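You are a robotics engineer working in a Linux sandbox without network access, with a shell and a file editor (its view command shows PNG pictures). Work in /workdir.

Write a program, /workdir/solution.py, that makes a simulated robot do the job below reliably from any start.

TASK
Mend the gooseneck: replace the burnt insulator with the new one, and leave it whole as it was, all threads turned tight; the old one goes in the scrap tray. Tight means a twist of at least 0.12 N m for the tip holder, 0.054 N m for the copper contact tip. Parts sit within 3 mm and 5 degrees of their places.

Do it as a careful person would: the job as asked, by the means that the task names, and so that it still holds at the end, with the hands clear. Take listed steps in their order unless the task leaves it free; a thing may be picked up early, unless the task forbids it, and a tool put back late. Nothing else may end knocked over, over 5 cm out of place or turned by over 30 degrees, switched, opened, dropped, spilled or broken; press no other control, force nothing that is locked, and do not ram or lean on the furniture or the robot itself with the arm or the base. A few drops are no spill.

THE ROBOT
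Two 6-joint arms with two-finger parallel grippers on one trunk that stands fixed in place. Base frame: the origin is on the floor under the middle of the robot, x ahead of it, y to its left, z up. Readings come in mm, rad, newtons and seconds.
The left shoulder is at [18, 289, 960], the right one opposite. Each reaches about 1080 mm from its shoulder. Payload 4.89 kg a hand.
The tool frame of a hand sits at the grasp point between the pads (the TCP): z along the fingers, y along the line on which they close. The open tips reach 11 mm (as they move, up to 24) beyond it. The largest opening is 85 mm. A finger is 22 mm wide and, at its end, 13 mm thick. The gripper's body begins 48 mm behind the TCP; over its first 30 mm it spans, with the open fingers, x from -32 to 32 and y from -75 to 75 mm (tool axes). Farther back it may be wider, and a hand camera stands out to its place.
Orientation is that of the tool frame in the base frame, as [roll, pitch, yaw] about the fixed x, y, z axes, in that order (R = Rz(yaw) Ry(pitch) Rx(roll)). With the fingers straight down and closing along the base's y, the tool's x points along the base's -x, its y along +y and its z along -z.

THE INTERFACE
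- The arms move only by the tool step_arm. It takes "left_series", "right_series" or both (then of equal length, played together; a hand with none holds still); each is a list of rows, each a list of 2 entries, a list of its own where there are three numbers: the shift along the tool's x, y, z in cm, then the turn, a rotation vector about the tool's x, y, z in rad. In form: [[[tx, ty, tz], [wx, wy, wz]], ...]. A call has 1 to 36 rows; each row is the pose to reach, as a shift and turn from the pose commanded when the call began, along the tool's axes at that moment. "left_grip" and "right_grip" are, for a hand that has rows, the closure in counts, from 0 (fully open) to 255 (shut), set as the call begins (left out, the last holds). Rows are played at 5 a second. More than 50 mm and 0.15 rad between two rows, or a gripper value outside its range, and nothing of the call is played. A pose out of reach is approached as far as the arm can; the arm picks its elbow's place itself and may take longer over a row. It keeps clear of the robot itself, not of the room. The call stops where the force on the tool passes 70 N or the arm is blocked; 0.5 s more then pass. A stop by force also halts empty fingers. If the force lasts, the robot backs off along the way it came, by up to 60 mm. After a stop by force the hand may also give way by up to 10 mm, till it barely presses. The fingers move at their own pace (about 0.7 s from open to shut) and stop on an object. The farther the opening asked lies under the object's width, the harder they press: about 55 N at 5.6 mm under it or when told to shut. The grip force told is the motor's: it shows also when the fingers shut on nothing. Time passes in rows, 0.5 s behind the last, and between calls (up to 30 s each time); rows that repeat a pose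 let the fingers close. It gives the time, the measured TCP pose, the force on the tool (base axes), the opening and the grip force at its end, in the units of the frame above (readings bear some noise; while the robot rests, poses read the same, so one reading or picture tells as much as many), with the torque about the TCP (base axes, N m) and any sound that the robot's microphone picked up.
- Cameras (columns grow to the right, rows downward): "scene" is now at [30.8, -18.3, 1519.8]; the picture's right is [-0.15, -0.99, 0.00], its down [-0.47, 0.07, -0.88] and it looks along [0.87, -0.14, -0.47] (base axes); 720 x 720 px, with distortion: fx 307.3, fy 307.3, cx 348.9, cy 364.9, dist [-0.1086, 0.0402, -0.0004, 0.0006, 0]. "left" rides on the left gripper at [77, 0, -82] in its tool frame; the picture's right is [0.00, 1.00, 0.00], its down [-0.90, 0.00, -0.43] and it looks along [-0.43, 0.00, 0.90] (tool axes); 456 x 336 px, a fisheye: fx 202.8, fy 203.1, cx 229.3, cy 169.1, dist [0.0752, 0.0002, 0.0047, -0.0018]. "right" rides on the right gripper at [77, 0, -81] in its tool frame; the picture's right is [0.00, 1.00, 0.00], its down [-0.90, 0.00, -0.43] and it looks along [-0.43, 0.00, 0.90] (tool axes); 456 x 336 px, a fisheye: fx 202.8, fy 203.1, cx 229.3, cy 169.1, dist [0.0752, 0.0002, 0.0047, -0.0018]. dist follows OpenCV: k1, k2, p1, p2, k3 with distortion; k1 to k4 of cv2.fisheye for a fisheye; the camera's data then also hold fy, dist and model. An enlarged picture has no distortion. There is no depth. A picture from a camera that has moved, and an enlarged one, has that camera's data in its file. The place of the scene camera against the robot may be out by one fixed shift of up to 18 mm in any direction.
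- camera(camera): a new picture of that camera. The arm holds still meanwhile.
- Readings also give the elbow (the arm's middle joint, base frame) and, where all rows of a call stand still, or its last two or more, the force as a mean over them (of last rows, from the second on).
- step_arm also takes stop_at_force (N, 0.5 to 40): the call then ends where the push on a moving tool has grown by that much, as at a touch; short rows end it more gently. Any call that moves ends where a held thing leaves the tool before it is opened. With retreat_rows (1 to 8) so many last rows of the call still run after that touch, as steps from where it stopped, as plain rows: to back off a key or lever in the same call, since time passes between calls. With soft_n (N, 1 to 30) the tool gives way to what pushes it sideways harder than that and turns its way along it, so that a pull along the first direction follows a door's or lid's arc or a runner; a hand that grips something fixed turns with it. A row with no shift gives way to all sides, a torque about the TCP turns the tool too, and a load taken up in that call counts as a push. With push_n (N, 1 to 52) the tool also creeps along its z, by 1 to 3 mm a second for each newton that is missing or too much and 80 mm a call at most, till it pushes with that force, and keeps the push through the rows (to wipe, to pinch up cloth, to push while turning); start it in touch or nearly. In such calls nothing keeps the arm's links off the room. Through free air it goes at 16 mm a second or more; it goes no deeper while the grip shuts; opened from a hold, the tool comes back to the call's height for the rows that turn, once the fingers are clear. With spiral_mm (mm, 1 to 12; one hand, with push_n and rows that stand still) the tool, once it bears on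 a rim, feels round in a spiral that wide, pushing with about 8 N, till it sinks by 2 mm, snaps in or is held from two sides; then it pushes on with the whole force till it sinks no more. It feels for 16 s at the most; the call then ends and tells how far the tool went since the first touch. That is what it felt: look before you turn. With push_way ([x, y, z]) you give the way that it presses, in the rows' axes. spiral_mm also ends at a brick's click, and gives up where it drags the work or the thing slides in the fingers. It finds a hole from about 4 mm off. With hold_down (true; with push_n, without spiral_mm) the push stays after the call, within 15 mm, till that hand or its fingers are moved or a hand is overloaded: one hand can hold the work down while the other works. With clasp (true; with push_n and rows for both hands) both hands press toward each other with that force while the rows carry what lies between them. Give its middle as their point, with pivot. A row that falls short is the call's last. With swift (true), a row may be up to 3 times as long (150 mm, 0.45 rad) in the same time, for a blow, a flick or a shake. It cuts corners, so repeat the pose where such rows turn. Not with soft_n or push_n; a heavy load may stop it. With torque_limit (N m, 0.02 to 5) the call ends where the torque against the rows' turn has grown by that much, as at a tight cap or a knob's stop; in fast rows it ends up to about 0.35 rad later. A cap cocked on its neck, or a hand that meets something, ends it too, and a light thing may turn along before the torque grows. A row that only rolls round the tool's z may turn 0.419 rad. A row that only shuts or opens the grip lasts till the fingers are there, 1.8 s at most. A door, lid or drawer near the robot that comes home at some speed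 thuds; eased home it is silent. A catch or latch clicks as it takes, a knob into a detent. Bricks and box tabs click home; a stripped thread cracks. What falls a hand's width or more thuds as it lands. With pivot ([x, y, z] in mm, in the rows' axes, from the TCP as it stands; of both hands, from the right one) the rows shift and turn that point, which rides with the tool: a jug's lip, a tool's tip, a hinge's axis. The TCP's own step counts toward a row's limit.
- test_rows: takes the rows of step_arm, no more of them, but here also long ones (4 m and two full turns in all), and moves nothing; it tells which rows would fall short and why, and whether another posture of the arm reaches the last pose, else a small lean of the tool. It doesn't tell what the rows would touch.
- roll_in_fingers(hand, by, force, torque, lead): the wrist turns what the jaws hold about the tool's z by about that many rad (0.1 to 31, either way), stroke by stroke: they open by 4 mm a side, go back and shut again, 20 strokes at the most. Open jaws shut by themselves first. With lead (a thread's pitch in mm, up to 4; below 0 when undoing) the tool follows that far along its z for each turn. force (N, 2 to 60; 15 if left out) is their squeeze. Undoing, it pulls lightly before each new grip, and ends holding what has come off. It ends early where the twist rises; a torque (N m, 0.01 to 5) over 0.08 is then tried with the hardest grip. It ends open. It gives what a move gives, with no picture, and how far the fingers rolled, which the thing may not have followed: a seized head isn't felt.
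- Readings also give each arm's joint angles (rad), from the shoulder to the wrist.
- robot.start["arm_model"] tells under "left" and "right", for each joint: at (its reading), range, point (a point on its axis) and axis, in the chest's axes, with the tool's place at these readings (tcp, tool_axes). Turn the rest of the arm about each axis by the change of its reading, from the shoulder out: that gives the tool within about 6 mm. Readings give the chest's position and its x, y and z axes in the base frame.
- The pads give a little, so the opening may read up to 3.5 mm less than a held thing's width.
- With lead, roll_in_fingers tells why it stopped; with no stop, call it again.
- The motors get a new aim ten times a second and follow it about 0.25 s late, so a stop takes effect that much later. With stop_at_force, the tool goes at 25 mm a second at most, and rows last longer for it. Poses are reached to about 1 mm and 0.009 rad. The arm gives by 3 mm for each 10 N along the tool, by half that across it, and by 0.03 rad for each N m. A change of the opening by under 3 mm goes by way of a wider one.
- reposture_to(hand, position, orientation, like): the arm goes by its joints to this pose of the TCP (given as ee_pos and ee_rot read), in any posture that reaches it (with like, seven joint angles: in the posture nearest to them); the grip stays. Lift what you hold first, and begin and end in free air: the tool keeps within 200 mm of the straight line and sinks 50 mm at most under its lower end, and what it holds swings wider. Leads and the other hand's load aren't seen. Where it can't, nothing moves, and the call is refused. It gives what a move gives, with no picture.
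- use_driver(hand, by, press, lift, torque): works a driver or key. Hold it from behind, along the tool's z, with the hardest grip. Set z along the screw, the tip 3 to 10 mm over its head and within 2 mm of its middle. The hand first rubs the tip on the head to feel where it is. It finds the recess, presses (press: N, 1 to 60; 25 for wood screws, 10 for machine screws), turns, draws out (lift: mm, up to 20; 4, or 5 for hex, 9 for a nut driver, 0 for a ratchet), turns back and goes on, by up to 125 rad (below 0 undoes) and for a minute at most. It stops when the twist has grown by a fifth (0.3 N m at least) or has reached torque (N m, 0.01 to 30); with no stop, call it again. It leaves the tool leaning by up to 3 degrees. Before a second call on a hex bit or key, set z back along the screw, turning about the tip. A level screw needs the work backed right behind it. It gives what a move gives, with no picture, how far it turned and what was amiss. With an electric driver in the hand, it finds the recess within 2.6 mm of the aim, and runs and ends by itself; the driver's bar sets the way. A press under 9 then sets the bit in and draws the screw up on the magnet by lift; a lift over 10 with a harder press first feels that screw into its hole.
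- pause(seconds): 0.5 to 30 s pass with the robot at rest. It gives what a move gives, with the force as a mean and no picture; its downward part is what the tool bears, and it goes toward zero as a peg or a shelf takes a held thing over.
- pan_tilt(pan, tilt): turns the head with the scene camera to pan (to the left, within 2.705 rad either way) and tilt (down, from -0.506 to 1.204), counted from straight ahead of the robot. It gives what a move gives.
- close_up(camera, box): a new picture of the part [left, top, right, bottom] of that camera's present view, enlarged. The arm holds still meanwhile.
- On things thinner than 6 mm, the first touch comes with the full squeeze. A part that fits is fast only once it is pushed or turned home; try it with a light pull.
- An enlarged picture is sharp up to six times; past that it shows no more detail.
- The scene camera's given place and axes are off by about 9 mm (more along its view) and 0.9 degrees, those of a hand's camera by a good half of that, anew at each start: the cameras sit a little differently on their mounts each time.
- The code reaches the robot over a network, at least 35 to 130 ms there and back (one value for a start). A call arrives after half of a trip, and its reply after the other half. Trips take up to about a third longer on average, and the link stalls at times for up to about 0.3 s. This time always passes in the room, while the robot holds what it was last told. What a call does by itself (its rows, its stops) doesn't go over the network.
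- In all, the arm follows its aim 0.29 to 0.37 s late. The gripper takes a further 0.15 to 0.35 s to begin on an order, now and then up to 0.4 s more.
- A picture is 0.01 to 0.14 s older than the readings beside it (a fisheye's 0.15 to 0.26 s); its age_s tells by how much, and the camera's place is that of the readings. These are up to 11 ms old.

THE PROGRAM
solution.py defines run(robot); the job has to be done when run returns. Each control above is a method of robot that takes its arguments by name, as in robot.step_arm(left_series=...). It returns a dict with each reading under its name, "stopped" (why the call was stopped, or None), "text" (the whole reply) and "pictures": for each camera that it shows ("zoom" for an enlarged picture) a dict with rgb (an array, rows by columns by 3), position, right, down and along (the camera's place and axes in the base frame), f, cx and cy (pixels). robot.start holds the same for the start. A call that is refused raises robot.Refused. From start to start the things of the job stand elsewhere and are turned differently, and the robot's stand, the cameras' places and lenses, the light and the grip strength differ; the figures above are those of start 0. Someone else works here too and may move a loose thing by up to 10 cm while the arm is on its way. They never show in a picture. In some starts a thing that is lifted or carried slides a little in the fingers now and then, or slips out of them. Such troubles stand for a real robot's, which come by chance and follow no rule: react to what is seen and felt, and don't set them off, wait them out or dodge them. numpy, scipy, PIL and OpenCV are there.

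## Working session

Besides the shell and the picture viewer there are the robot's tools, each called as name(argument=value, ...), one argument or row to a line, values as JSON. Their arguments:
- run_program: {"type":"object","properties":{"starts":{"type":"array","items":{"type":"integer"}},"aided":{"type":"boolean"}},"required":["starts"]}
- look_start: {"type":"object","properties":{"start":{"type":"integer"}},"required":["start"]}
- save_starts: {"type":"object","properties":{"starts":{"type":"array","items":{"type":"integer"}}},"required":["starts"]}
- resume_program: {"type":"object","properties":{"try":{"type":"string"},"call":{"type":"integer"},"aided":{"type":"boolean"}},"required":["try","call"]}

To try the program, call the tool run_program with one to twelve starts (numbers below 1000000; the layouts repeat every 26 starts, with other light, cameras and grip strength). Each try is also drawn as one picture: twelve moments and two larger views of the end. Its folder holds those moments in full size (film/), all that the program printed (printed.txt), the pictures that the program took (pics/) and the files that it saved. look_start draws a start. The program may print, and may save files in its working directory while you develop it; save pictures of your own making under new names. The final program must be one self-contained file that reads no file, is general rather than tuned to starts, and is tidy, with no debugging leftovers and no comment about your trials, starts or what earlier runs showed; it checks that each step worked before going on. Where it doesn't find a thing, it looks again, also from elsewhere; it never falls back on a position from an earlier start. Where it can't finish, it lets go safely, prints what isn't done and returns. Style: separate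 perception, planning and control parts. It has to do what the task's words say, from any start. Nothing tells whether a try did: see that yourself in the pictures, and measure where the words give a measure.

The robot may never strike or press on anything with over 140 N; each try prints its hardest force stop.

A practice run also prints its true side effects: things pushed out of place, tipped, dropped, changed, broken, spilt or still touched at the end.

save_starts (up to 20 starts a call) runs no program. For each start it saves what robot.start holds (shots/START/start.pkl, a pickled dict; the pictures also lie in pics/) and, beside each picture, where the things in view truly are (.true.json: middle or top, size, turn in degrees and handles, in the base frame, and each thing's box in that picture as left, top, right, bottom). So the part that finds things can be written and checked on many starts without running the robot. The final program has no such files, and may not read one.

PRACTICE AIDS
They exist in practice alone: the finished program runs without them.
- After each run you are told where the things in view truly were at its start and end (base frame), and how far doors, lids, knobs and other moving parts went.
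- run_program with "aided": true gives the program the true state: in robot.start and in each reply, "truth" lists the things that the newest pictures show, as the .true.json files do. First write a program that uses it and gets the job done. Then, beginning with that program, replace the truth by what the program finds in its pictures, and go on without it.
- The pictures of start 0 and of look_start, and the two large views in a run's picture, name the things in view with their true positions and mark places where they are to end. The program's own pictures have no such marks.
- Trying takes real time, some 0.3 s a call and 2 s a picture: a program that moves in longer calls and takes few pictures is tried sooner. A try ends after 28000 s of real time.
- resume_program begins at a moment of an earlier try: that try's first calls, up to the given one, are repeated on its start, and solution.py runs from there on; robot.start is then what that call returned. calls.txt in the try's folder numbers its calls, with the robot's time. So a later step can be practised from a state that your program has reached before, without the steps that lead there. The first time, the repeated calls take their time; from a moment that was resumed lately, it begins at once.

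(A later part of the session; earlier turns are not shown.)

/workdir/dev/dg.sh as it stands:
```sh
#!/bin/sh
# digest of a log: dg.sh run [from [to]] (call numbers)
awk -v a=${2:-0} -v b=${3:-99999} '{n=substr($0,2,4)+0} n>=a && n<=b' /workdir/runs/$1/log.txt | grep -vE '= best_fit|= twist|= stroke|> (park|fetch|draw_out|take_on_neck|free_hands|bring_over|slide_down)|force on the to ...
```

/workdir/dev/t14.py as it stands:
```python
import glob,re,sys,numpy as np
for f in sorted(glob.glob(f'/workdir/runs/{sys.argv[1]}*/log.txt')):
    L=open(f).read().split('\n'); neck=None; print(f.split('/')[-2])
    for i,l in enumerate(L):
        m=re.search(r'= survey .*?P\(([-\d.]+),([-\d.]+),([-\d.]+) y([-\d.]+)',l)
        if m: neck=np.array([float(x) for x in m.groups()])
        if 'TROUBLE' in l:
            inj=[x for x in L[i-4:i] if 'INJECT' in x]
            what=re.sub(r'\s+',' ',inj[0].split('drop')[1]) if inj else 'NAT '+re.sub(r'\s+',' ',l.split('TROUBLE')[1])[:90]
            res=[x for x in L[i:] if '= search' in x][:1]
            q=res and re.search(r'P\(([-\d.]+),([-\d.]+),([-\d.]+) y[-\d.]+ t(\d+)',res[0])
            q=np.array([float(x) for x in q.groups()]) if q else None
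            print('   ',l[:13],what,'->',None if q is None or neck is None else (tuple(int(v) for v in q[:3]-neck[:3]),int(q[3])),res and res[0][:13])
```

```bash
cd /workdir/dev; for s in 445 428; do echo == $s; n=$(grep "> snap_home" ../runs/041_start$s/log.txt | head -1 | cut -c2-5); awk -v a=$((n-12)) -v b=$((n+60)) '{n=substr($0,2,4)+0} n>=a && n<=b' ../runs/041_start$s/log.txt | grep -vE "best_fit|weakest" | sed 's/the commanded pose//' | cut -c1-230 | head -40; done
```

```text
== 445
[ 824 1464.5]    = check_hold  -> None L(gas nozzle P(13.3,0.0,60.6 y-1.40 t160) sq=True) open=26.9 err=[ 0.2  0.2 -0.5] true=[825.0, 111.0, 851.0] tilt=0 age=0 
[ 824 1464.5]  > bring_over right [865.3 -85.6 981.7] [ 890.2 -140.6  957.7] 0.171
[ 827 1470.6]   = check_hold  -> None L(gas nozzle P(13.3,0.0,60.6 y-1.40 t160) sq=True) open=26.9 err=[ 0.4 -0.5 -0.9] true=[865.0, -85.0, 1027.0] tilt=0 age=0 
[ 830 1474.7]   = check_hold  -> None L(gas nozzle P(13.3,0.0,60.6 y-1.40 t160) sq=True) open=26.9 err=[-0.2  0.5 -0.3] true=[890.0, -141.0, 1012.0] tilt=0 age=0 
[ 832 1477.0]  > slide_down right 957.7 74.5
[ 833 1486.1]   stop: stopped in row 3 (right hand): it sank and bears again, or is held from two sides;  is now the measured one at [883.2, -141.9, 967.2] F [-0.2, 0.5, 0.8]
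[ 834 1491.6]   stop: stopped in row 3 (right hand): it sank and bears again, or is held from two sides;  is now the measured one at [882.9, -143.0, 957.1] F [0.2, 0.1, -0.9]
[ 835 1495.8]   stop: stopped in row 3 (right hand): it sank and bears again, or is held from two sides;  is now the measured one at [882.0, -141.7, 948.6] F [0.9, 1.1, -2.0]
[ 836 1513.0]  = slide_down  -> True over=-0.3 xy=[-0.2  0.4] 
[ 836 1513.0]  > snap_home gas nozzle
[ 838 1516.5]   SOUND heard: snap
[ 839 1517.5]  = snap_home  -> None foot=P(0.1,0.3,132.8 y-1.58 t0) F=[-0.6, 7.6, -2.2] 
[ 847 1530.4]  = see_on_neck gas nozzle -> True (P(889.3,-140.6,874.0 y-1.57 t1) 0.856) err=[-0.8 -0.6  1. ] true=[891.0, -140.0, 917.0] tilt=1 age=0 cpu12
[ 847 1530.4]  TROUBLE it is not seen on its seat | fit gas nozzle S(860.1,-145.8,1028.2 y0.17 l0.42) open 50.6 0.0 F [0.0, 0.4, 0.5]
[ 847 1530.4] > free_hands 
[ 849 1541.3] > search gas nozzle
[ 852 1543.4]  = see_on_neck gas nozzle -> True (P(889.7,-140.6,872.6 y-1.57 t1) 0.814) err=[-0.8 -0.6 -1.3] true=[891.0, -140.0, 917.0] tilt=1 age=0 cpu4
[ 852 1543.4] = search  -> None P(890.2,-140.6,871.7 y-1.57 t0) err=[-0.8 -0.6 -1.3] true=[891.0, -140.0, 917.0] tilt=1 age=0 cpu4
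[ 852 1543.4] > fit gas nozzle
[ 853 1543.4]  = see_on_neck gas nozzle -> True (P(889.8,-140.6,872.6 y-1.57 t1) 0.834) err=[-0.8 -0.6 -1.3] true=[891.0, -140.0, 917.0] tilt=1 age=0 cpu4
[ 853 1543.4] > scrap burnt insulator
[ 853 1543.4]  > fetch left burnt insulator function
[ 854 1556.2]   > pick_up left burnt insulator
[ 858 1563.6]    TROUBLE it is not where it was | see left burnt insulator 10 S(459.8,-419.9,1170.0 y0.00 l0.00) open 50.6 0.0 F [0.8, 0.0, 0.4]
[ 858 1563.6] > free_hands 
[ 860 1566.6] > search burnt insulator
[ 872 1589.7]  = _confirm right burnt insulator P(843.2,60.5,739.7 y0.00 t0) -> (P(843.9,60.5,739.3 y-0.00 t0) 0.712)  cpu10
[ 872 1589.7] = search  -> None P(843.9,60.5,739.3 y-0.00 t0) err=[ 0.9 -0.5 -0.7] true=[843.0, 61.0, 747.0] tilt=0 age=0 cpu13
[ 872 1589.7] > scrap burnt insulator
[ 872 1589.7]  > fetch left burnt insulator function
[ 873 1604.9]   > pick_up left burnt insulator
[ 876 1610.9]    = see left burnt insulator 10 -> P(844.6,60.1,739.3 y-0.00 t0) fit=0.77 err=[ 1.6 -0.9 -0.7] true=[843.0, 61.0, 747.0] tilt=0 age=0 
[ 882 1617.7]    = see left burnt insulator 4 -> P(844.4,60.2,739.3 y-0.00 t0) fit=0.83 err=[ 1.4 -0.8 -0.7] true=[843.0, 61.0, 747.0] tilt=0 age=0 
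[ 885 1621.8]    = take_hold L(burnt insulator P(-0.0,-0.0,25.8 y2.87 t180) sq=True) -> None open=28.0 gf=53.0 at P(844.6,60.0,765.2 y2.86 t180) 
[ 888 1624.8]    = check_hold  -> None L(burnt insulator P(-0.0,-0.0,25.8 y2.87 t180) sq=True) open=28.0 err=[ 1.3 -0.1 -0.5] true=[842.0, 59.0, 792.0] tilt=0 age=0 
[ 891 1628.9]  = find_fixture left Slab -> P(889.6,208.1,739.7 y1.57 t0)  
[ 891 1628.9]  > set_down left [889.6 208.1 743.7] -0.093
[ 894 1633.5]   = check_hold  -> None L(burnt insulator P(-0.0,-0.0,25.8 y2.87 t180) sq=True) open=28.0 err=[ 1.3 -0.4 -0.8] true=[887.0, 208.0, 797.0] tilt=0 age=0 
== 428
[1004 2074.6]   = check_hold  -> None L(gas nozzle P(13.3,0.0,60.6 y-2.73 t160) sq=True) open=27.2 err=[ 0.5  0.4 -0.4] true=[763.0, -36.0, 1026.0] tilt=0 age=0 
[1007 2079.6]   = check_hold  -> None L(gas nozzle P(13.3,0.0,60.6 y-2.73 t160) sq=True) open=26.4 err=[ 1.7  0.5 -0.3] true=[787.0, -91.0, 1011.0] tilt=1 age=0 
[1013 2086.3]  > slide_down right 957.788 74.5
[1014 2097.7]   stop: stopped in row 3 (right hand): it sank and bears again, or is held from two sides;  is now the measured one at [782.1, -90.6, 967.6] F [-0.1, -0.1, -0.1]
[1015 2102.4]   stop: stopped in row 3 (right hand): it sank and bears again, or is held from two sides;  is now the measured one at [782.1, -90.4, 957.7] F [0.2, -0.7, 0.1]
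[1016 2107.0]   stop: stopped in row 3 (right hand): it sank and bears again, or is held from two sides;  is now the measured one at [781.4, -90.9, 946.6] F [0.6, -0.2, 1.2]
[1016 2107.0]  = slide_down  -> True over=1.9 xy=[ 0.5 -0. ] 
[1016 2107.0]  > snap_home gas nozzle
[1018 2111.0]   SOUND heard: snap
[1021 2114.2]  = snap_home  -> None foot=P(1.2,0.2,133.4 y-0.14 t1) F=[8.4, 0.3, -2.8] 
[1029 2128.5]  = see_on_neck gas nozzle -> True (P(788.8,-90.6,873.9 y-1.54 t1) 0.845) err=[0.6 0.8 0.9] true=[789.0, -91.0, 917.0] tilt=1 age=0 cpu13
[1029 2128.5]  TROUBLE it is not seen on its seat | fit gas nozzle S(760.0,-98.0,1028.3 y0.26 l0.42) open 50.4 0.1 F [-0.3, -0.1, -0.3]
[1029 2128.5] > free_hands 
[1031 2139.8] > search gas nozzle
[1037 2151.4]  = see_on_neck gas nozzle -> True (P(789.8,-90.6,872.8 y-1.56 t1) 0.809) err=[ 0.6  0.8 -1.2] true=[789.0, -91.0, 917.0] tilt=1 age=0 cpu15
[1037 2151.4] = search  -> None P(789.6,-90.2,871.8 y-1.57 t0) err=[ 0.6  0.8 -1.2] true=[789.0, -91.0, 917.0] tilt=1 age=0 cpu15
[1037 2151.4] > fit gas nozzle
[1038 2151.4]  = see_on_neck gas nozzle -> True (P(789.9,-91.1,872.8 y-1.59 t1) 0.848) err=[ 0.6  0.8 -1.2] true=[789.0, -91.0, 917.0] tilt=1 age=0 cpu5
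[1038 2151.4] > scrap burnt insulator
[1038 2151.4]  > fetch left burnt insulator function
[1039 2170.8]   > pick_up left burnt insulator
[1043 2177.9]    = see left burnt insulator 10 -> P(797.1,66.4,739.9 y-1.40 t0) fit=0.83 err=[ 0.1  0.3 -0.1] true=[797.0, 66.0, 747.0] tilt=0 age=0 
[1049 2185.5]    = see left burnt insulator 4 -> P(797.2,66.2,739.9 y-1.40 t0) fit=0.88 err=[ 0.2  0.2 -0.1] true=[797.0, 66.0, 747.0] tilt=0 age=0 
[1050 2188.2]    = take_hold L(burnt insulator P(0.0,0.0,25.6 y-2.03 t180) sq=True) -> None open=27.5 gf=30.1 at P(797.4,66.5,765.1 y2.86 t180) 
[1053 2191.5]    = check_hold  -> None L(burnt insulator P(0.0,0.0,25.6 y-2.03 t180) sq=True) open=27.5 err=[-0.5 -0.1  0.2] true=[796.0, 69.0, 791.0] tilt=0 age=0 
[1056 2196.3]  = find_fixture left Slab -> P(789.7,258.8,739.9 y-1.57 t0)  
[1056 2196.3]  > set_down left [789.7 258.8 743.8] -0.037
[1059 2201.3]   = check_hold  -> None L(burnt insulator P(0.0,0.0,25.6 y-2.03 t180) sq=True) open=27.5 err=[ 0.2  0.  -0.1] true=[788.0, 262.0, 796.0] tilt=1 age=0 
[1062 2207.3]   stop: stopped in row 6 (left hand): the force on the tool changed by as much as was asked;  now lies on the row's line, as far along as th at [788.2, 260.9, 769.5] F [0.1, 0.0, -0.2]
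[1062 2207.3]   = touch_down S(789.7,258.9,769.5 y-0.04 l0.00) 5.496 -> True dz=0.0 
[1066 2212.1]   = see left burnt insulator 6 -> P(788.0,261.1,744.0 y-1.15 t1) fit=0.87 err=[-0. -0.  0.] true=[788.0, 261.0, 751.0] tilt=0 age=0 
[1066 2212.1] > withdraw 
[1066 2212.1]  > free_hands 
[1070 2220.5] END
```

```bash
cd /workdir/dev; n=$(grep -m1 "no clear way" ../runs/041_start442/log.txt | cut -c2-5); W=250 ./dg.sh 041_start442 $((n-20)) $((n+50)) | grep -v weakest | head -40;  python t14.py 041 | cut -c1-150 | grep -A7 -E "start441|start425"
```

```text
[ 808 1460.7] best_fit 2 70 (P(879.7,-57.2,752.9 y-1.37 t83) 0.756) err=[ 0.2 0. -0.6] true=[888.0, -100.0, 759.0] tilt=83
[ 808 1460.7] = _confirm right gas nozzle P(880.9,-57.6,749.4 y-1.35 t85) -> (P(879.7,-57.2,752.9 y-1.37 t83) 0.756) cpu35
[ 808 1460.7] = search P(879.7,-57.2,752.9 y-1.37 t83) err=[ 0.2 0. -0.6] true=[888.0, -100.0, 759.0] tilt=83 cpu74
[ 808 1460.7] > fit gas nozzle
[ 808 1460.7] > pick_up right gas nozzle
[ 813 1499.6] = see right gas nozzle 10 -> P(879.9,-57.3,752.7 y-1.37 t83) fit=0.76 err=[ 0.2 -0.2 -0.6] true=[888.0, -100.0, 759.0] tilt=83 
[ 818 1507.1] = see right gas nozzle 4 -> P(879.7,-57.7,752.7 y-1.37 t83) fit=0.77 err=[-0.1 -0.5 -0.6] true=[888.0, -100.0, 759.0] tilt=83 
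[ 821 1511.1] = take_hold L(gas nozzle P(31.5,0.0,2.3 y0.00 t73) sq=False) open=27.3 gf=50.3 at P(884.6,-85.2,768.1 y1.77 t156) 
[ 824 1514.8] = check_hold L(gas nozzle P(31.5,0.0,2.3 y0.00 t73) sq=False) open=27.3 err=[ 0.4 -1.3 3.2] true=[888.0, -95.0, 820.0] tilt=105 
[ 824 1514.8] > set_down right [849.7 4.2 739.8] 2.176
[ 824 1514.8] TROUBLE there is no clear way for the arm | route S(884.9,-85.0,834.7 y-1.38 l0.42) S(857.9,-7.7,811.1 y2.18 l0.29) 27.3 L(gas nozzle P(31.5,0.0,2.3 y0.00 t73) sq=False) S(884.9,-85.0,834.7 y-1.38 l0.42) open 27.3 50.6 F [1.3, 5.6, -9.3
[ 826 1522.3] > set_down right [813.7 -55.8 739.8] -2.067
[ 826 1522.3] TROUBLE there is no clear way for the arm | route S(884.9,-85.0,839.7 y-1.38 l0.42) S(820.6,-43.0,811.1 y-2.07 l0.29) 26.9 L(gas nozzle P(31.5,0.0,2.3 y0.00 t73) sq=False) S(884.9,-85.0,839.7 y-1.38 l0.42) open 26.9 50.0 F [3.3, 4.5, -5
[ 828 1528.3] > set_down right [825.7 -7.8 739.8] 1.648
[ 828 1528.3] TROUBLE there is no clear way for the arm | route S(884.9,-85.0,844.7 y-1.38 l0.42) S(826.8,-22.2,811.1 y1.65 l0.29) 26.4 L(gas nozzle P(31.5,0.0,2.3 y0.00 t73) sq=False) S(884.9,-85.0,844.7 y-1.38 l0.42) open 26.4 49.8 F [5.7, 2.1, -4.
[ 830 1535.2] > set_down right [813.7 -43.8 739.8] 2.921
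[ 830 1535.2] TROUBLE there is no clear way for the arm | route S(884.9,-85.0,849.7 y-1.38 l0.42) S(827.8,-46.9,811.1 y2.92 l0.29) 26. L(gas nozzle P(31.5,0.0,2.3 y0.00 t73) sq=False) S(884.9,-85.0,849.7 y-1.38 l0.42) open 26.0 49.7 F [1.8, 3.2, -5.6
[ 832 1542.3] > set_down right [813.7 -19.8 739.8] -1.502
[ 835 1549.5] = check_hold L(gas nozzle P(13.7,-0.2,-16.4 y-0.01 t50) sq=False) open=26.0 err=[ 0.9 -10.4 10.6] true=[813.0, -17.0, 796.0] tilt=133 
[ 835 1549.5] TROUBLE there is no clear way for the arm | route S(812.7,-5.3,811.1 y-1.50 l0.29) S(812.0,3.2,811.1 y-1.50 l0.69) 26. L(gas nozzle P(13.7,-0.2,-16.4 y-0.01 t50) sq=False) S(812.7,-5.3,811.1 y-1.50 l0.29) open 26.0 49.9 F [-0.2, -0.5, -
[ 837 1563.8] > set_down right [813.7 52.2 739.8] -0.9
[ 840 1572.0] = check_hold L(gas nozzle P(13.7,-0.2,-16.4 y-0.01 t50) sq=False) open=26.0 err=[ 3.5 -4.5 14.7] true=[810.0, 57.0, 801.0] tilt=110 
[ 842 1575.7] = touch_down S(799.3,70.2,765.4 y-0.90 l0.69) 11.024 -> True dz=9.2 
[ 846 1580.5] = see right gas nozzle 6 -> P(779.2,89.3,757.5 y2.24 t96) fit=0.57 err=[ 3.6 -4.8 0.2] true=[803.0, 60.0, 753.0] tilt=90 
[ 846 1580.5] > search gas nozzle
[ 850 1586.8] best_fit 1 17 (P(774.2,94.7,752.3 y-0.89 t89) 0.684) err=[-1.2 0.5 0.3] true=[803.0, 60.0, 753.0] tilt=90
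[ 857 1605.4] best_fit 2 89 (P(774.8,94.5,751.9 y-0.87 t90) 0.798) err=[-0.5 0.3 -0.9] true=[803.0, 60.0, 753.0] tilt=90
[ 857 1605.4] = _confirm right gas nozzle P(774.2,94.7,752.3 y-0.89 t89) -> (P(774.8,94.5,751.9 y-0.87 t90) 0.798) cpu36
[ 857 1605.4] = search P(774.8,94.5,751.9 y-0.87 t90) err=[-0.5 0.3 -0.9] true=[803.0, 60.0, 753.0] tilt=90 cpu45
[ 857 1605.4] > fit gas nozzle
[ 857 1605.4] > pick_up right gas nozzle
[ 861 1640.2] = see right gas nozzle 10 -> P(774.3,94.6,751.9 y-0.87 t90) fit=0.77 err=[-1. 0.4 -0.9] true=[803.0, 60.0, 753.0] tilt=90 
[ 867 1648.4] = see right gas nozzle 4 -> P(774.2,95.2,752.3 y2.19 t90) fit=0.75 err=[-1. 1.1 -0.8] true=[803.0, 60.0, 753.0] tilt=90 
[ 869 1651.2] = take_hold L(gas nozzle P(-38.1,0.0,30.5 y-0.00 t110) sq=False) open=27.2 gf=49.5 at P(803.9,59.3,767.8 y-0.89 t160) 
[ 872 1655.0] = check_hold L(gas nozzle P(-38.1,0.0,30.5 y-0.00 t110) sq=False) open=27.2 err=[-0.7 0.8 -1. ] true=[802.0, 60.0, 819.0] tilt=90 
[ 872 1655.0] > set_down right [825.7 76.2 739.8] 2.26
041_start425
    [  85  191.8]  gas nozzle P(-28.7,228.4,87.0 y-1.34 t0) -> ((-25, 227, 0), 0) [  99  226.2]
    [ 134  327.1]  contact tip P(-13.7,29.5,205.4 y-2.63 t0) -> ((-12, 21, 12), 84) [ 161  376.8]
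    [ 244  547.2]  steel sleeve P(-45.5,106.4,154.8 y-1.56 t0) -> ((-48, 115, 4), 13) [ 376  854.2]
    [ 386  884.8]  green ring P(-12.2,27.1,180.2 y-1.58 t0) -> ((10, 5, 17), 90) [ 414  933.6]
    [ 566 1263.7] NAT  the fingers cannot get at it | fetch right green ring method S(690.4,-244.0,809.9 y0.07 l -> ((9, 5, 17), 91) [ 636 1416.1]
    [ 636 1416.1] NAT  the fingers cannot get at it | fetch right green ring method S(746.9,-23.6,849.5 y-0.20 l -> ((10, 5, 17), 90) [ 705 1579.1]
    [ 705 1579.1] NAT  the fingers cannot get at it | fetch right green ring method S(746.7,-23.6,849.5 y-0.20 l -> ((10, 5, 17), 91) [ 775 1744.4]
--
041_start441
    [  84  187.0]  gas nozzle P(-60.5,229.5,68.5 y-1.29 t0) -> ((-63, 233, 0), 0) [  98  221.2]
    [ 135  330.5]  contact tip P(-90.2,-111.8,103.6 y1.30 t0) -> ((-99, -108, 5), 91) [ 149  353.6]
    [ 292  614.6]  new insulator P(-129.7,-147.6,46.5 y-1.54 t0) -> ((-127, -139, 0), 0) [ 306  636.0]
    [ 637 1186.7]  contact tip P(-17.7,37.9,207.8 y3.04 t0) -> None []
041_start442
    [  85  183.6]  gas nozzle P(-50.2,158.9,145.6 y-1.42 t0) -> ((-52, 168, 12), 90) [  99  211.5]
    [ 236  460.6]  tip holder P(-21.4,45.3,184.8 y-2.62 t0) -> ((-21, 48, 0), 0) [ 264  513.6]
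```

```bash
cd /workdir/dev; cat mk.sh; ./mk.sh final; awk 'length>120' src/*.py | head; cmp /workdir/solution.py final_041.py && echo same; wc -l /workdir/solution.py; grep -n "_DROPS\|open(\|pickle\|truth" /workdir/solution.py | head
```

```text
#!/bin/sh
cd /workdir/dev
if [ "$1" = final ]; then cat src/*.py > /workdir/solution.py; else cat src/*.py wrap.py > /workdir/solution.py; fi
python -c "
import os; os.chdir('/tmp'); exec(compile(open('/workdir/solution.py').read(),'solution.py','exec'))" && python -m pyflakes /workdir/solution.py 2>/dev/null | head
same
1993 /workdir/solution.py
946:        if index in reached or way and not is_open(stops[way[-1]], stops[index]):
```

run_program(
  starts=[524,525,526,527,528,529,530,531,532,533,534,535],
)

```text
start 524: the program ran to its end; ended at 1245 s after 681 calls; force stops 0; side effects: none; picture: runs/042_start524/film.png
truly, at the start (base frame, mm): new insulator middle [792.0, -41.0, 747.0], turned -138.0 degrees; long nozzle middle [790.0, -90.0, 916.0], turned -90.0 degrees; burnt insulator middle [790.0, -90.0, 865.0], turned -90.0 degrees; neck scrap top [790.0, 260.0, 744.0], turned -90.0 degrees
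truly, at the end (base frame, mm): new insulator middle [790.0, -90.0, 865.0], turned -57.0 degrees; long nozzle middle [790.0, -90.0, 916.0], turned -93.0 degrees; burnt insulator middle [790.0, 260.0, 751.0], turned -81.0 degrees; neck scrap top [790.0, 260.0, 744.0], turned -90.0 degrees
The tip holder took a twist of 0.28 N m; it needs 0.12 N m.
The contact tip took a twist of 0.19 N m; it needs 0.054 N m.
Done: the neck is whole and tight, and the burnt insulator is in the scrap tray.

start 525: the program ran to its end; ended at 1238 s after 700 calls; force stops 0; side effects: none; picture: runs/042_start525/film.png
truly, at the start (base frame, mm): new insulator middle [823.0, -459.0, 747.0], turned 156.0 degrees; long nozzle middle [840.0, -140.0, 916.0], turned -90.0 degrees; burnt insulator middle [840.0, -140.0, 865.0], turned -90.0 degrees; neck scrap top [840.0, 210.0, 744.0], turned -90.0 degrees
truly, at the end (base frame, mm): new insulator middle [840.0, -140.0, 865.0], turned 177.0 degrees; long nozzle middle [841.0, -140.0, 916.0], turned -91.0 degrees; burnt insulator middle [840.0, 210.0, 751.0], turned -69.0 degrees; neck scrap top [840.0, 210.0, 744.0], turned -90.0 degrees
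The tip holder took a twist of 0.29 N m; it needs 0.12 N m.
The contact tip took a twist of 0.19 N m; it needs 0.054 N m.
Done: the neck is whole and tight, and the burnt insulator is in the scrap tray.

start 526: the program ran to its end; ended at 1256 s after 682 calls; force stops 0; side effects: none; picture: runs/042_start526/film.png
truly, at the start (base frame, mm): new insulator middle [791.0, -217.0, 747.0], turned 117.0 degrees; long nozzle middle [890.0, -190.0, 916.0], turned -90.0 degrees; burnt insulator middle [890.0, -190.0, 865.0], turned -90.0 degrees; neck scrap top [890.0, 160.0, 744.0], turned -90.0 degrees
truly, at the end (base frame, mm): new insulator middle [890.0, -190.0, 865.0], turned 114.0 degrees; long nozzle middle [891.0, -190.0, 916.0], turned -94.0 degrees; burnt insulator middle [890.0, 156.0, 751.0], turned -65.0 degrees; neck scrap top [890.0, 160.0, 744.0], turned -90.0 degrees
The tip holder took a twist of 0.28 N m; it needs 0.12 N m.
The contact tip took a twist of 0.20 N m; it needs 0.054 N m.
Done: the neck is whole and tight, and the burnt insulator is in the scrap tray.

start 527: the program ran to its end; ended at 1267 s after 700 calls; force stops 0; side effects: none; picture: runs/042_start527/film.png
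truly, at the start (base frame, mm): new insulator middle [735.0, -316.0, 747.0], turned 139.0 degrees; long nozzle middle [840.0, -140.0, 916.0], turned -90.0 degrees; burnt insulator middle [840.0, -140.0, 865.0], turned -90.0 degrees; neck scrap top [840.0, 210.0, 744.0], turned -90.0 degrees
truly, at the end (base frame, mm): new insulator middle [840.0, -140.0, 865.0], turned 151.0 degrees; long nozzle middle [840.0, -140.0, 916.0], turned -91.0 degrees; burnt insulator middle [836.0, 206.0, 751.0], turned -70.0 degrees; neck scrap top [840.0, 210.0, 744.0], turned -90.0 degrees
While trying to take off the gas diffuser: it slipped out of the fingers.
The tip holder took a twist of 0.28 N m; it needs 0.12 N m.
The contact tip took a twist of 0.18 N m; it needs 0.054 N m.
Done: the neck is whole and tight, and the burnt insulator is in the scrap tray.

start 528: the program ran to its end; ended at 1200 s after 679 calls; force stops 0; side effects: none; picture: runs/042_start528/film.png
truly, at the start (base frame, mm): new insulator middle [632.0, -195.0, 747.0], turned 7.0 degrees; long nozzle middle [790.0, -140.0, 916.0], turned -90.0 degrees; burnt insulator middle [790.0, -140.0, 865.0], turned -90.0 degrees; neck scrap top [790.0, 210.0, 744.0], turned -90.0 degrees
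truly, at the end (base frame, mm): new insulator middle [790.0, -140.0, 865.0], turned 8.0 degrees; long nozzle middle [790.0, -140.0, 916.0], turned -93.0 degrees; burnt insulator middle [791.0, 210.0, 751.0], turned -68.0 degrees; neck scrap top [790.0, 210.0, 744.0], turned -90.0 degrees
The tip holder took a twist of 0.28 N m; it needs 0.12 N m.
The contact tip took a twist of 0.22 N m; it needs 0.054 N m.
Done: the neck is whole and tight, and the burnt insulator is in the scrap tray.

start 529: the program ran to its end; ended at 1210 s after 616 calls; force stops 0; side effects: none; picture: runs/042_start529/film.png
truly, at the start (base frame, mm): new insulator middle [800.0, -356.0, 747.0], turned -107.0 degrees; long nozzle middle [790.0, -40.0, 916.0], turned -90.0 degrees; burnt insulator middle [790.0, -40.0, 865.0], turned -90.0 degrees; neck scrap top [769.0, 58.0, 744.0], turned -164.0 degrees
truly, at the end (base frame, mm): new insulator middle [790.0, -40.0, 865.0], turned -85.0 degrees; long nozzle middle [791.0, -40.0, 916.0], turned -90.0 degrees; burnt insulator middle [769.0, 55.0, 751.0], turned -99.0 degrees; neck scrap top [769.0, 58.0, 744.0], turned -164.0 degrees
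The tip holder took a twist of 0.31 N m; it needs 0.12 N m.
The contact tip took a twist of 0.19 N m; it needs 0.054 N m.
Done: the neck is whole and tight, and the burnt insulator is in the scrap tray.

start 530: the program ran to its end; ended at 1283 s after 698 calls; force stops 0; side effects: none; picture: runs/042_start530/film.png
truly, at the start (base frame, mm): new insulator middle [886.0, -143.0, 747.0], turned -80.0 degrees; long nozzle middle [840.0, -190.0, 916.0], turned -90.0 degrees; burnt insulator middle [840.0, -190.0, 865.0], turned -90.0 degrees; neck scrap top [840.0, 160.0, 744.0], turned -90.0 degrees
truly, at the end (base frame, mm): new insulator middle [840.0, -190.0, 865.0], turned 49.0 degrees; long nozzle middle [840.0, -190.0, 916.0], turned -94.0 degrees; burnt insulator middle [839.0, 159.0, 751.0], turned -70.0 degrees; neck scrap top [840.0, 160.0, 744.0], turned -90.0 degrees
The tip holder took a twist of 0.29 N m; it needs 0.12 N m.
While trying to fit the gas diffuser: it is not where it was.
The contact tip took a twist of 0.22 N m; it needs 0.054 N m.
Done: the neck is whole and tight, and the burnt insulator is in the scrap tray.

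start 531: the program ran to its end; ended at 1234 s after 728 calls; force stops 0; side effects: none; picture: runs/042_start531/film.png
truly, at the start (base frame, mm): new insulator middle [788.0, -367.0, 747.0], turned -147.0 degrees; long nozzle middle [840.0, -190.0, 916.0], turned -90.0 degrees; burnt insulator middle [840.0, -190.0, 865.0], turned -90.0 degrees; neck scrap top [840.0, 160.0, 744.0], turned -90.0 degrees
truly, at the end (base frame, mm): new insulator middle [840.0, -190.0, 865.0], turned -121.0 degrees; long nozzle middle [840.0, -190.0, 916.0], turned -90.0 degrees; burnt insulator middle [839.0, 156.0, 751.0], turned -68.0 degrees; neck scrap top [840.0, 160.0, 744.0], turned -90.0 degrees
While trying to fit the green ring: it is not where it was.
The tip holder took a twist of 0.28 N m; it needs 0.12 N m.
The contact tip took a twist of 0.21 N m; it needs 0.054 N m.
Done: the neck is whole and tight, and the burnt insulator is in the scrap tray.

start 532: the program ran to its end; ended at 1270 s after 699 calls; force stops 0; side effects: none; picture: runs/042_start532/film.png
truly, at the start (base frame, mm): new insulator middle [871.0, -141.0, 747.0], turned 149.0 degrees; long nozzle middle [790.0, -90.0, 916.0], turned -90.0 degrees; burnt insulator middle [790.0, -90.0, 865.0], turned -90.0 degrees; neck scrap top [790.0, 260.0, 744.0], turned -90.0 degrees
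truly, at the end (base frame, mm): new insulator middle [790.0, -91.0, 865.0], turned -14.0 degrees; long nozzle middle [791.0, -90.0, 916.0], turned -92.0 degrees; burnt insulator middle [789.0, 258.0, 751.0], turned -68.0 degrees; neck scrap top [790.0, 260.0, 744.0], turned -90.0 degrees
The tip holder took a twist of 0.30 N m; it needs 0.12 N m.
The contact tip took a twist of 0.23 N m; it needs 0.054 N m.
Done: the neck is whole and tight, and the burnt insulator is in the scrap tray.

start 533: the program ran to its end; ended at 1273 s after 726 calls; force stops 0; side effects: none; picture: runs/042_start533/film.png
truly, at the start (base frame, mm): new insulator middle [856.0, 21.0, 747.0], turned -76.0 degrees; long nozzle middle [840.0, -40.0, 916.0], turned -90.0 degrees; burnt insulator middle [840.0, -40.0, 865.0], turned -90.0 degrees; neck scrap top [840.0, 310.0, 744.0], turned -90.0 degrees
truly, at the end (base frame, mm): new insulator middle [840.0, -40.0, 865.0], turned 8.0 degrees; long nozzle middle [840.0, -40.0, 916.0], turned -91.0 degrees; burnt insulator middle [840.0, 310.0, 751.0], turned -62.0 degrees; neck scrap top [840.0, 310.0, 744.0], turned -90.0 degrees
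The tip holder took a twist of 0.26 N m; it needs 0.12 N m.
The contact tip took a twist of 0.19 N m; it needs 0.054 N m.
Done: the neck is whole and tight, and the burnt insulator is in the scrap tray.

start 534: the program ran to its end; ended at 1289 s after 725 calls; force stops 0; side effects: none; picture: runs/042_start534/film.png
truly, at the start (base frame, mm): new insulator middle [773.0, -101.0, 747.0], turned -100.0 degrees; long nozzle middle [790.0, -140.0, 916.0], turned -90.0 degrees; burnt insulator middle [790.0, -140.0, 865.0], turned -90.0 degrees; neck scrap top [790.0, 210.0, 744.0], turned -90.0 degrees
truly, at the end (base frame, mm): new insulator middle [790.0, -140.0, 865.0], turned -1.0 degrees; long nozzle middle [790.0, -140.0, 916.0], turned -92.0 degrees; burnt insulator middle [787.0, 207.0, 751.0], turned -66.0 degrees; neck scrap top [790.0, 210.0, 744.0], turned -90.0 degrees
The tip holder took a twist of 0.29 N m; it needs 0.12 N m.
The contact tip took a twist of 0.21 N m; it needs 0.054 N m.
Done: the neck is whole and tight, and the burnt insulator is in the scrap tray.

start 535: the program ran to its end; ended at 1223 s after 692 calls; force stops 0; side effects: none; picture: runs/042_start535/film.png
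truly, at the start (base frame, mm): new insulator middle [639.0, -199.0, 747.0], turned -20.0 degrees; long nozzle middle [790.0, -90.0, 916.0], turned -90.0 degrees; burnt insulator middle [790.0, -90.0, 865.0], turned -90.0 degrees; neck scrap top [790.0, 260.0, 744.0], turned -90.0 degrees
truly, at the end (base frame, mm): new insulator middle [790.0, -90.0, 865.0], turned -17.0 degrees; long nozzle middle [789.0, -90.0, 916.0], turned -93.0 degrees; burnt insulator middle [789.0, 256.0, 751.0], turned -70.0 degrees; neck scrap top [790.0, 260.0, 744.0], turned -90.0 degrees
The tip holder took a twist of 0.28 N m; it needs 0.12 N m.
The contact tip took a twist of 0.19 N m; it needs 0.054 N m.
Done: the neck is whole and tight, and the burnt insulator is in the scrap tray.
```

```bash
cd /workdir/runs; for d in 042_start5*; do echo "== $d"; cat $d/printed.txt; done; cmp /workdir/solution.py /workdir/dev/final_041.py && echo same
```

```text
== 042_start524
The tip holder took a twist of 0.28 N m; it needs 0.12 N m.
The contact tip took a twist of 0.19 N m; it needs 0.054 N m.
Done: the neck is whole and tight, and the burnt insulator is in the scrap tray.
== 042_start525
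The tip holder took a twist of 0.29 N m; it needs 0.12 N m.
The contact tip took a twist of 0.19 N m; it needs 0.054 N m.
Done: the neck is whole and tight, and the burnt insulator is in the scrap tray.
== 042_start526
The tip holder took a twist of 0.28 N m; it needs 0.12 N m.
The contact tip took a twist of 0.20 N m; it needs 0.054 N m.
Done: the neck is whole and tight, and the burnt insulator is in the scrap tray.
== 042_start527
While trying to take off the gas diffuser: it slipped out of the fingers.
The tip holder took a twist of 0.28 N m; it needs 0.12 N m.
The contact tip took a twist of 0.18 N m; it needs 0.054 N m.
Done: the neck is whole and tight, and the burnt insulator is in the scrap tray.
== 042_start528
The tip holder took a twist of 0.28 N m; it needs 0.12 N m.
The contact tip took a twist of 0.22 N m; it needs 0.054 N m.
Done: the neck is whole and tight, and the burnt insulator is in the scrap tray.
== 042_start529
The tip holder took a twist of 0.31 N m; it needs 0.12 N m.
The contact tip took a twist of 0.19 N m; it needs 0.054 N m.
Done: the neck is whole and tight, and the burnt insulator is in the scrap tray.
== 042_start530
The tip holder took a twist of 0.29 N m; it needs 0.12 N m.
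While trying to fit the gas diffuser: it is not where it was.
The contact tip took a twist of 0.22 N m; it needs 0.054 N m.
Done: the neck is whole and tight, and the burnt insulator is in the scrap tray.
== 042_start531
While trying to fit the green ring: it is not where it was.
The tip holder took a twist of 0.28 N m; it needs 0.12 N m.
The contact tip took a twist of 0.21 N m; it needs 0.054 N m.
Done: the neck is whole and tight, and the burnt insulator is in the scrap tray.
== 042_start532
The tip holder took a twist of 0.30 N m; it needs 0.12 N m.
The contact tip took a twist of 0.23 N m; it needs 0.054 N m.
Done: the neck is whole and tight, and the burnt insulator is in the scrap tray.
== 042_start533
The tip holder took a twist of 0.26 N m; it needs 0.12 N m.
The contact tip took a twist of 0.19 N m; it needs 0.054 N m.
Done: the neck is whole and tight, and the burnt insulator is in the scrap tray.
== 042_start534
The tip holder took a twist of 0.29 N m; it needs 0.12 N m.
The contact tip took a twist of 0.21 N m; it needs 0.054 N m.
Done: the neck is whole and tight, and the burnt insulator is in the scrap tray.
== 042_start535
The tip holder took a twist of 0.28 N m; it needs 0.12 N m.
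The contact tip took a twist of 0.19 N m; it needs 0.054 N m.
Done: the neck is whole and tight, and the burnt insulator is in the scrap tray.
same
```

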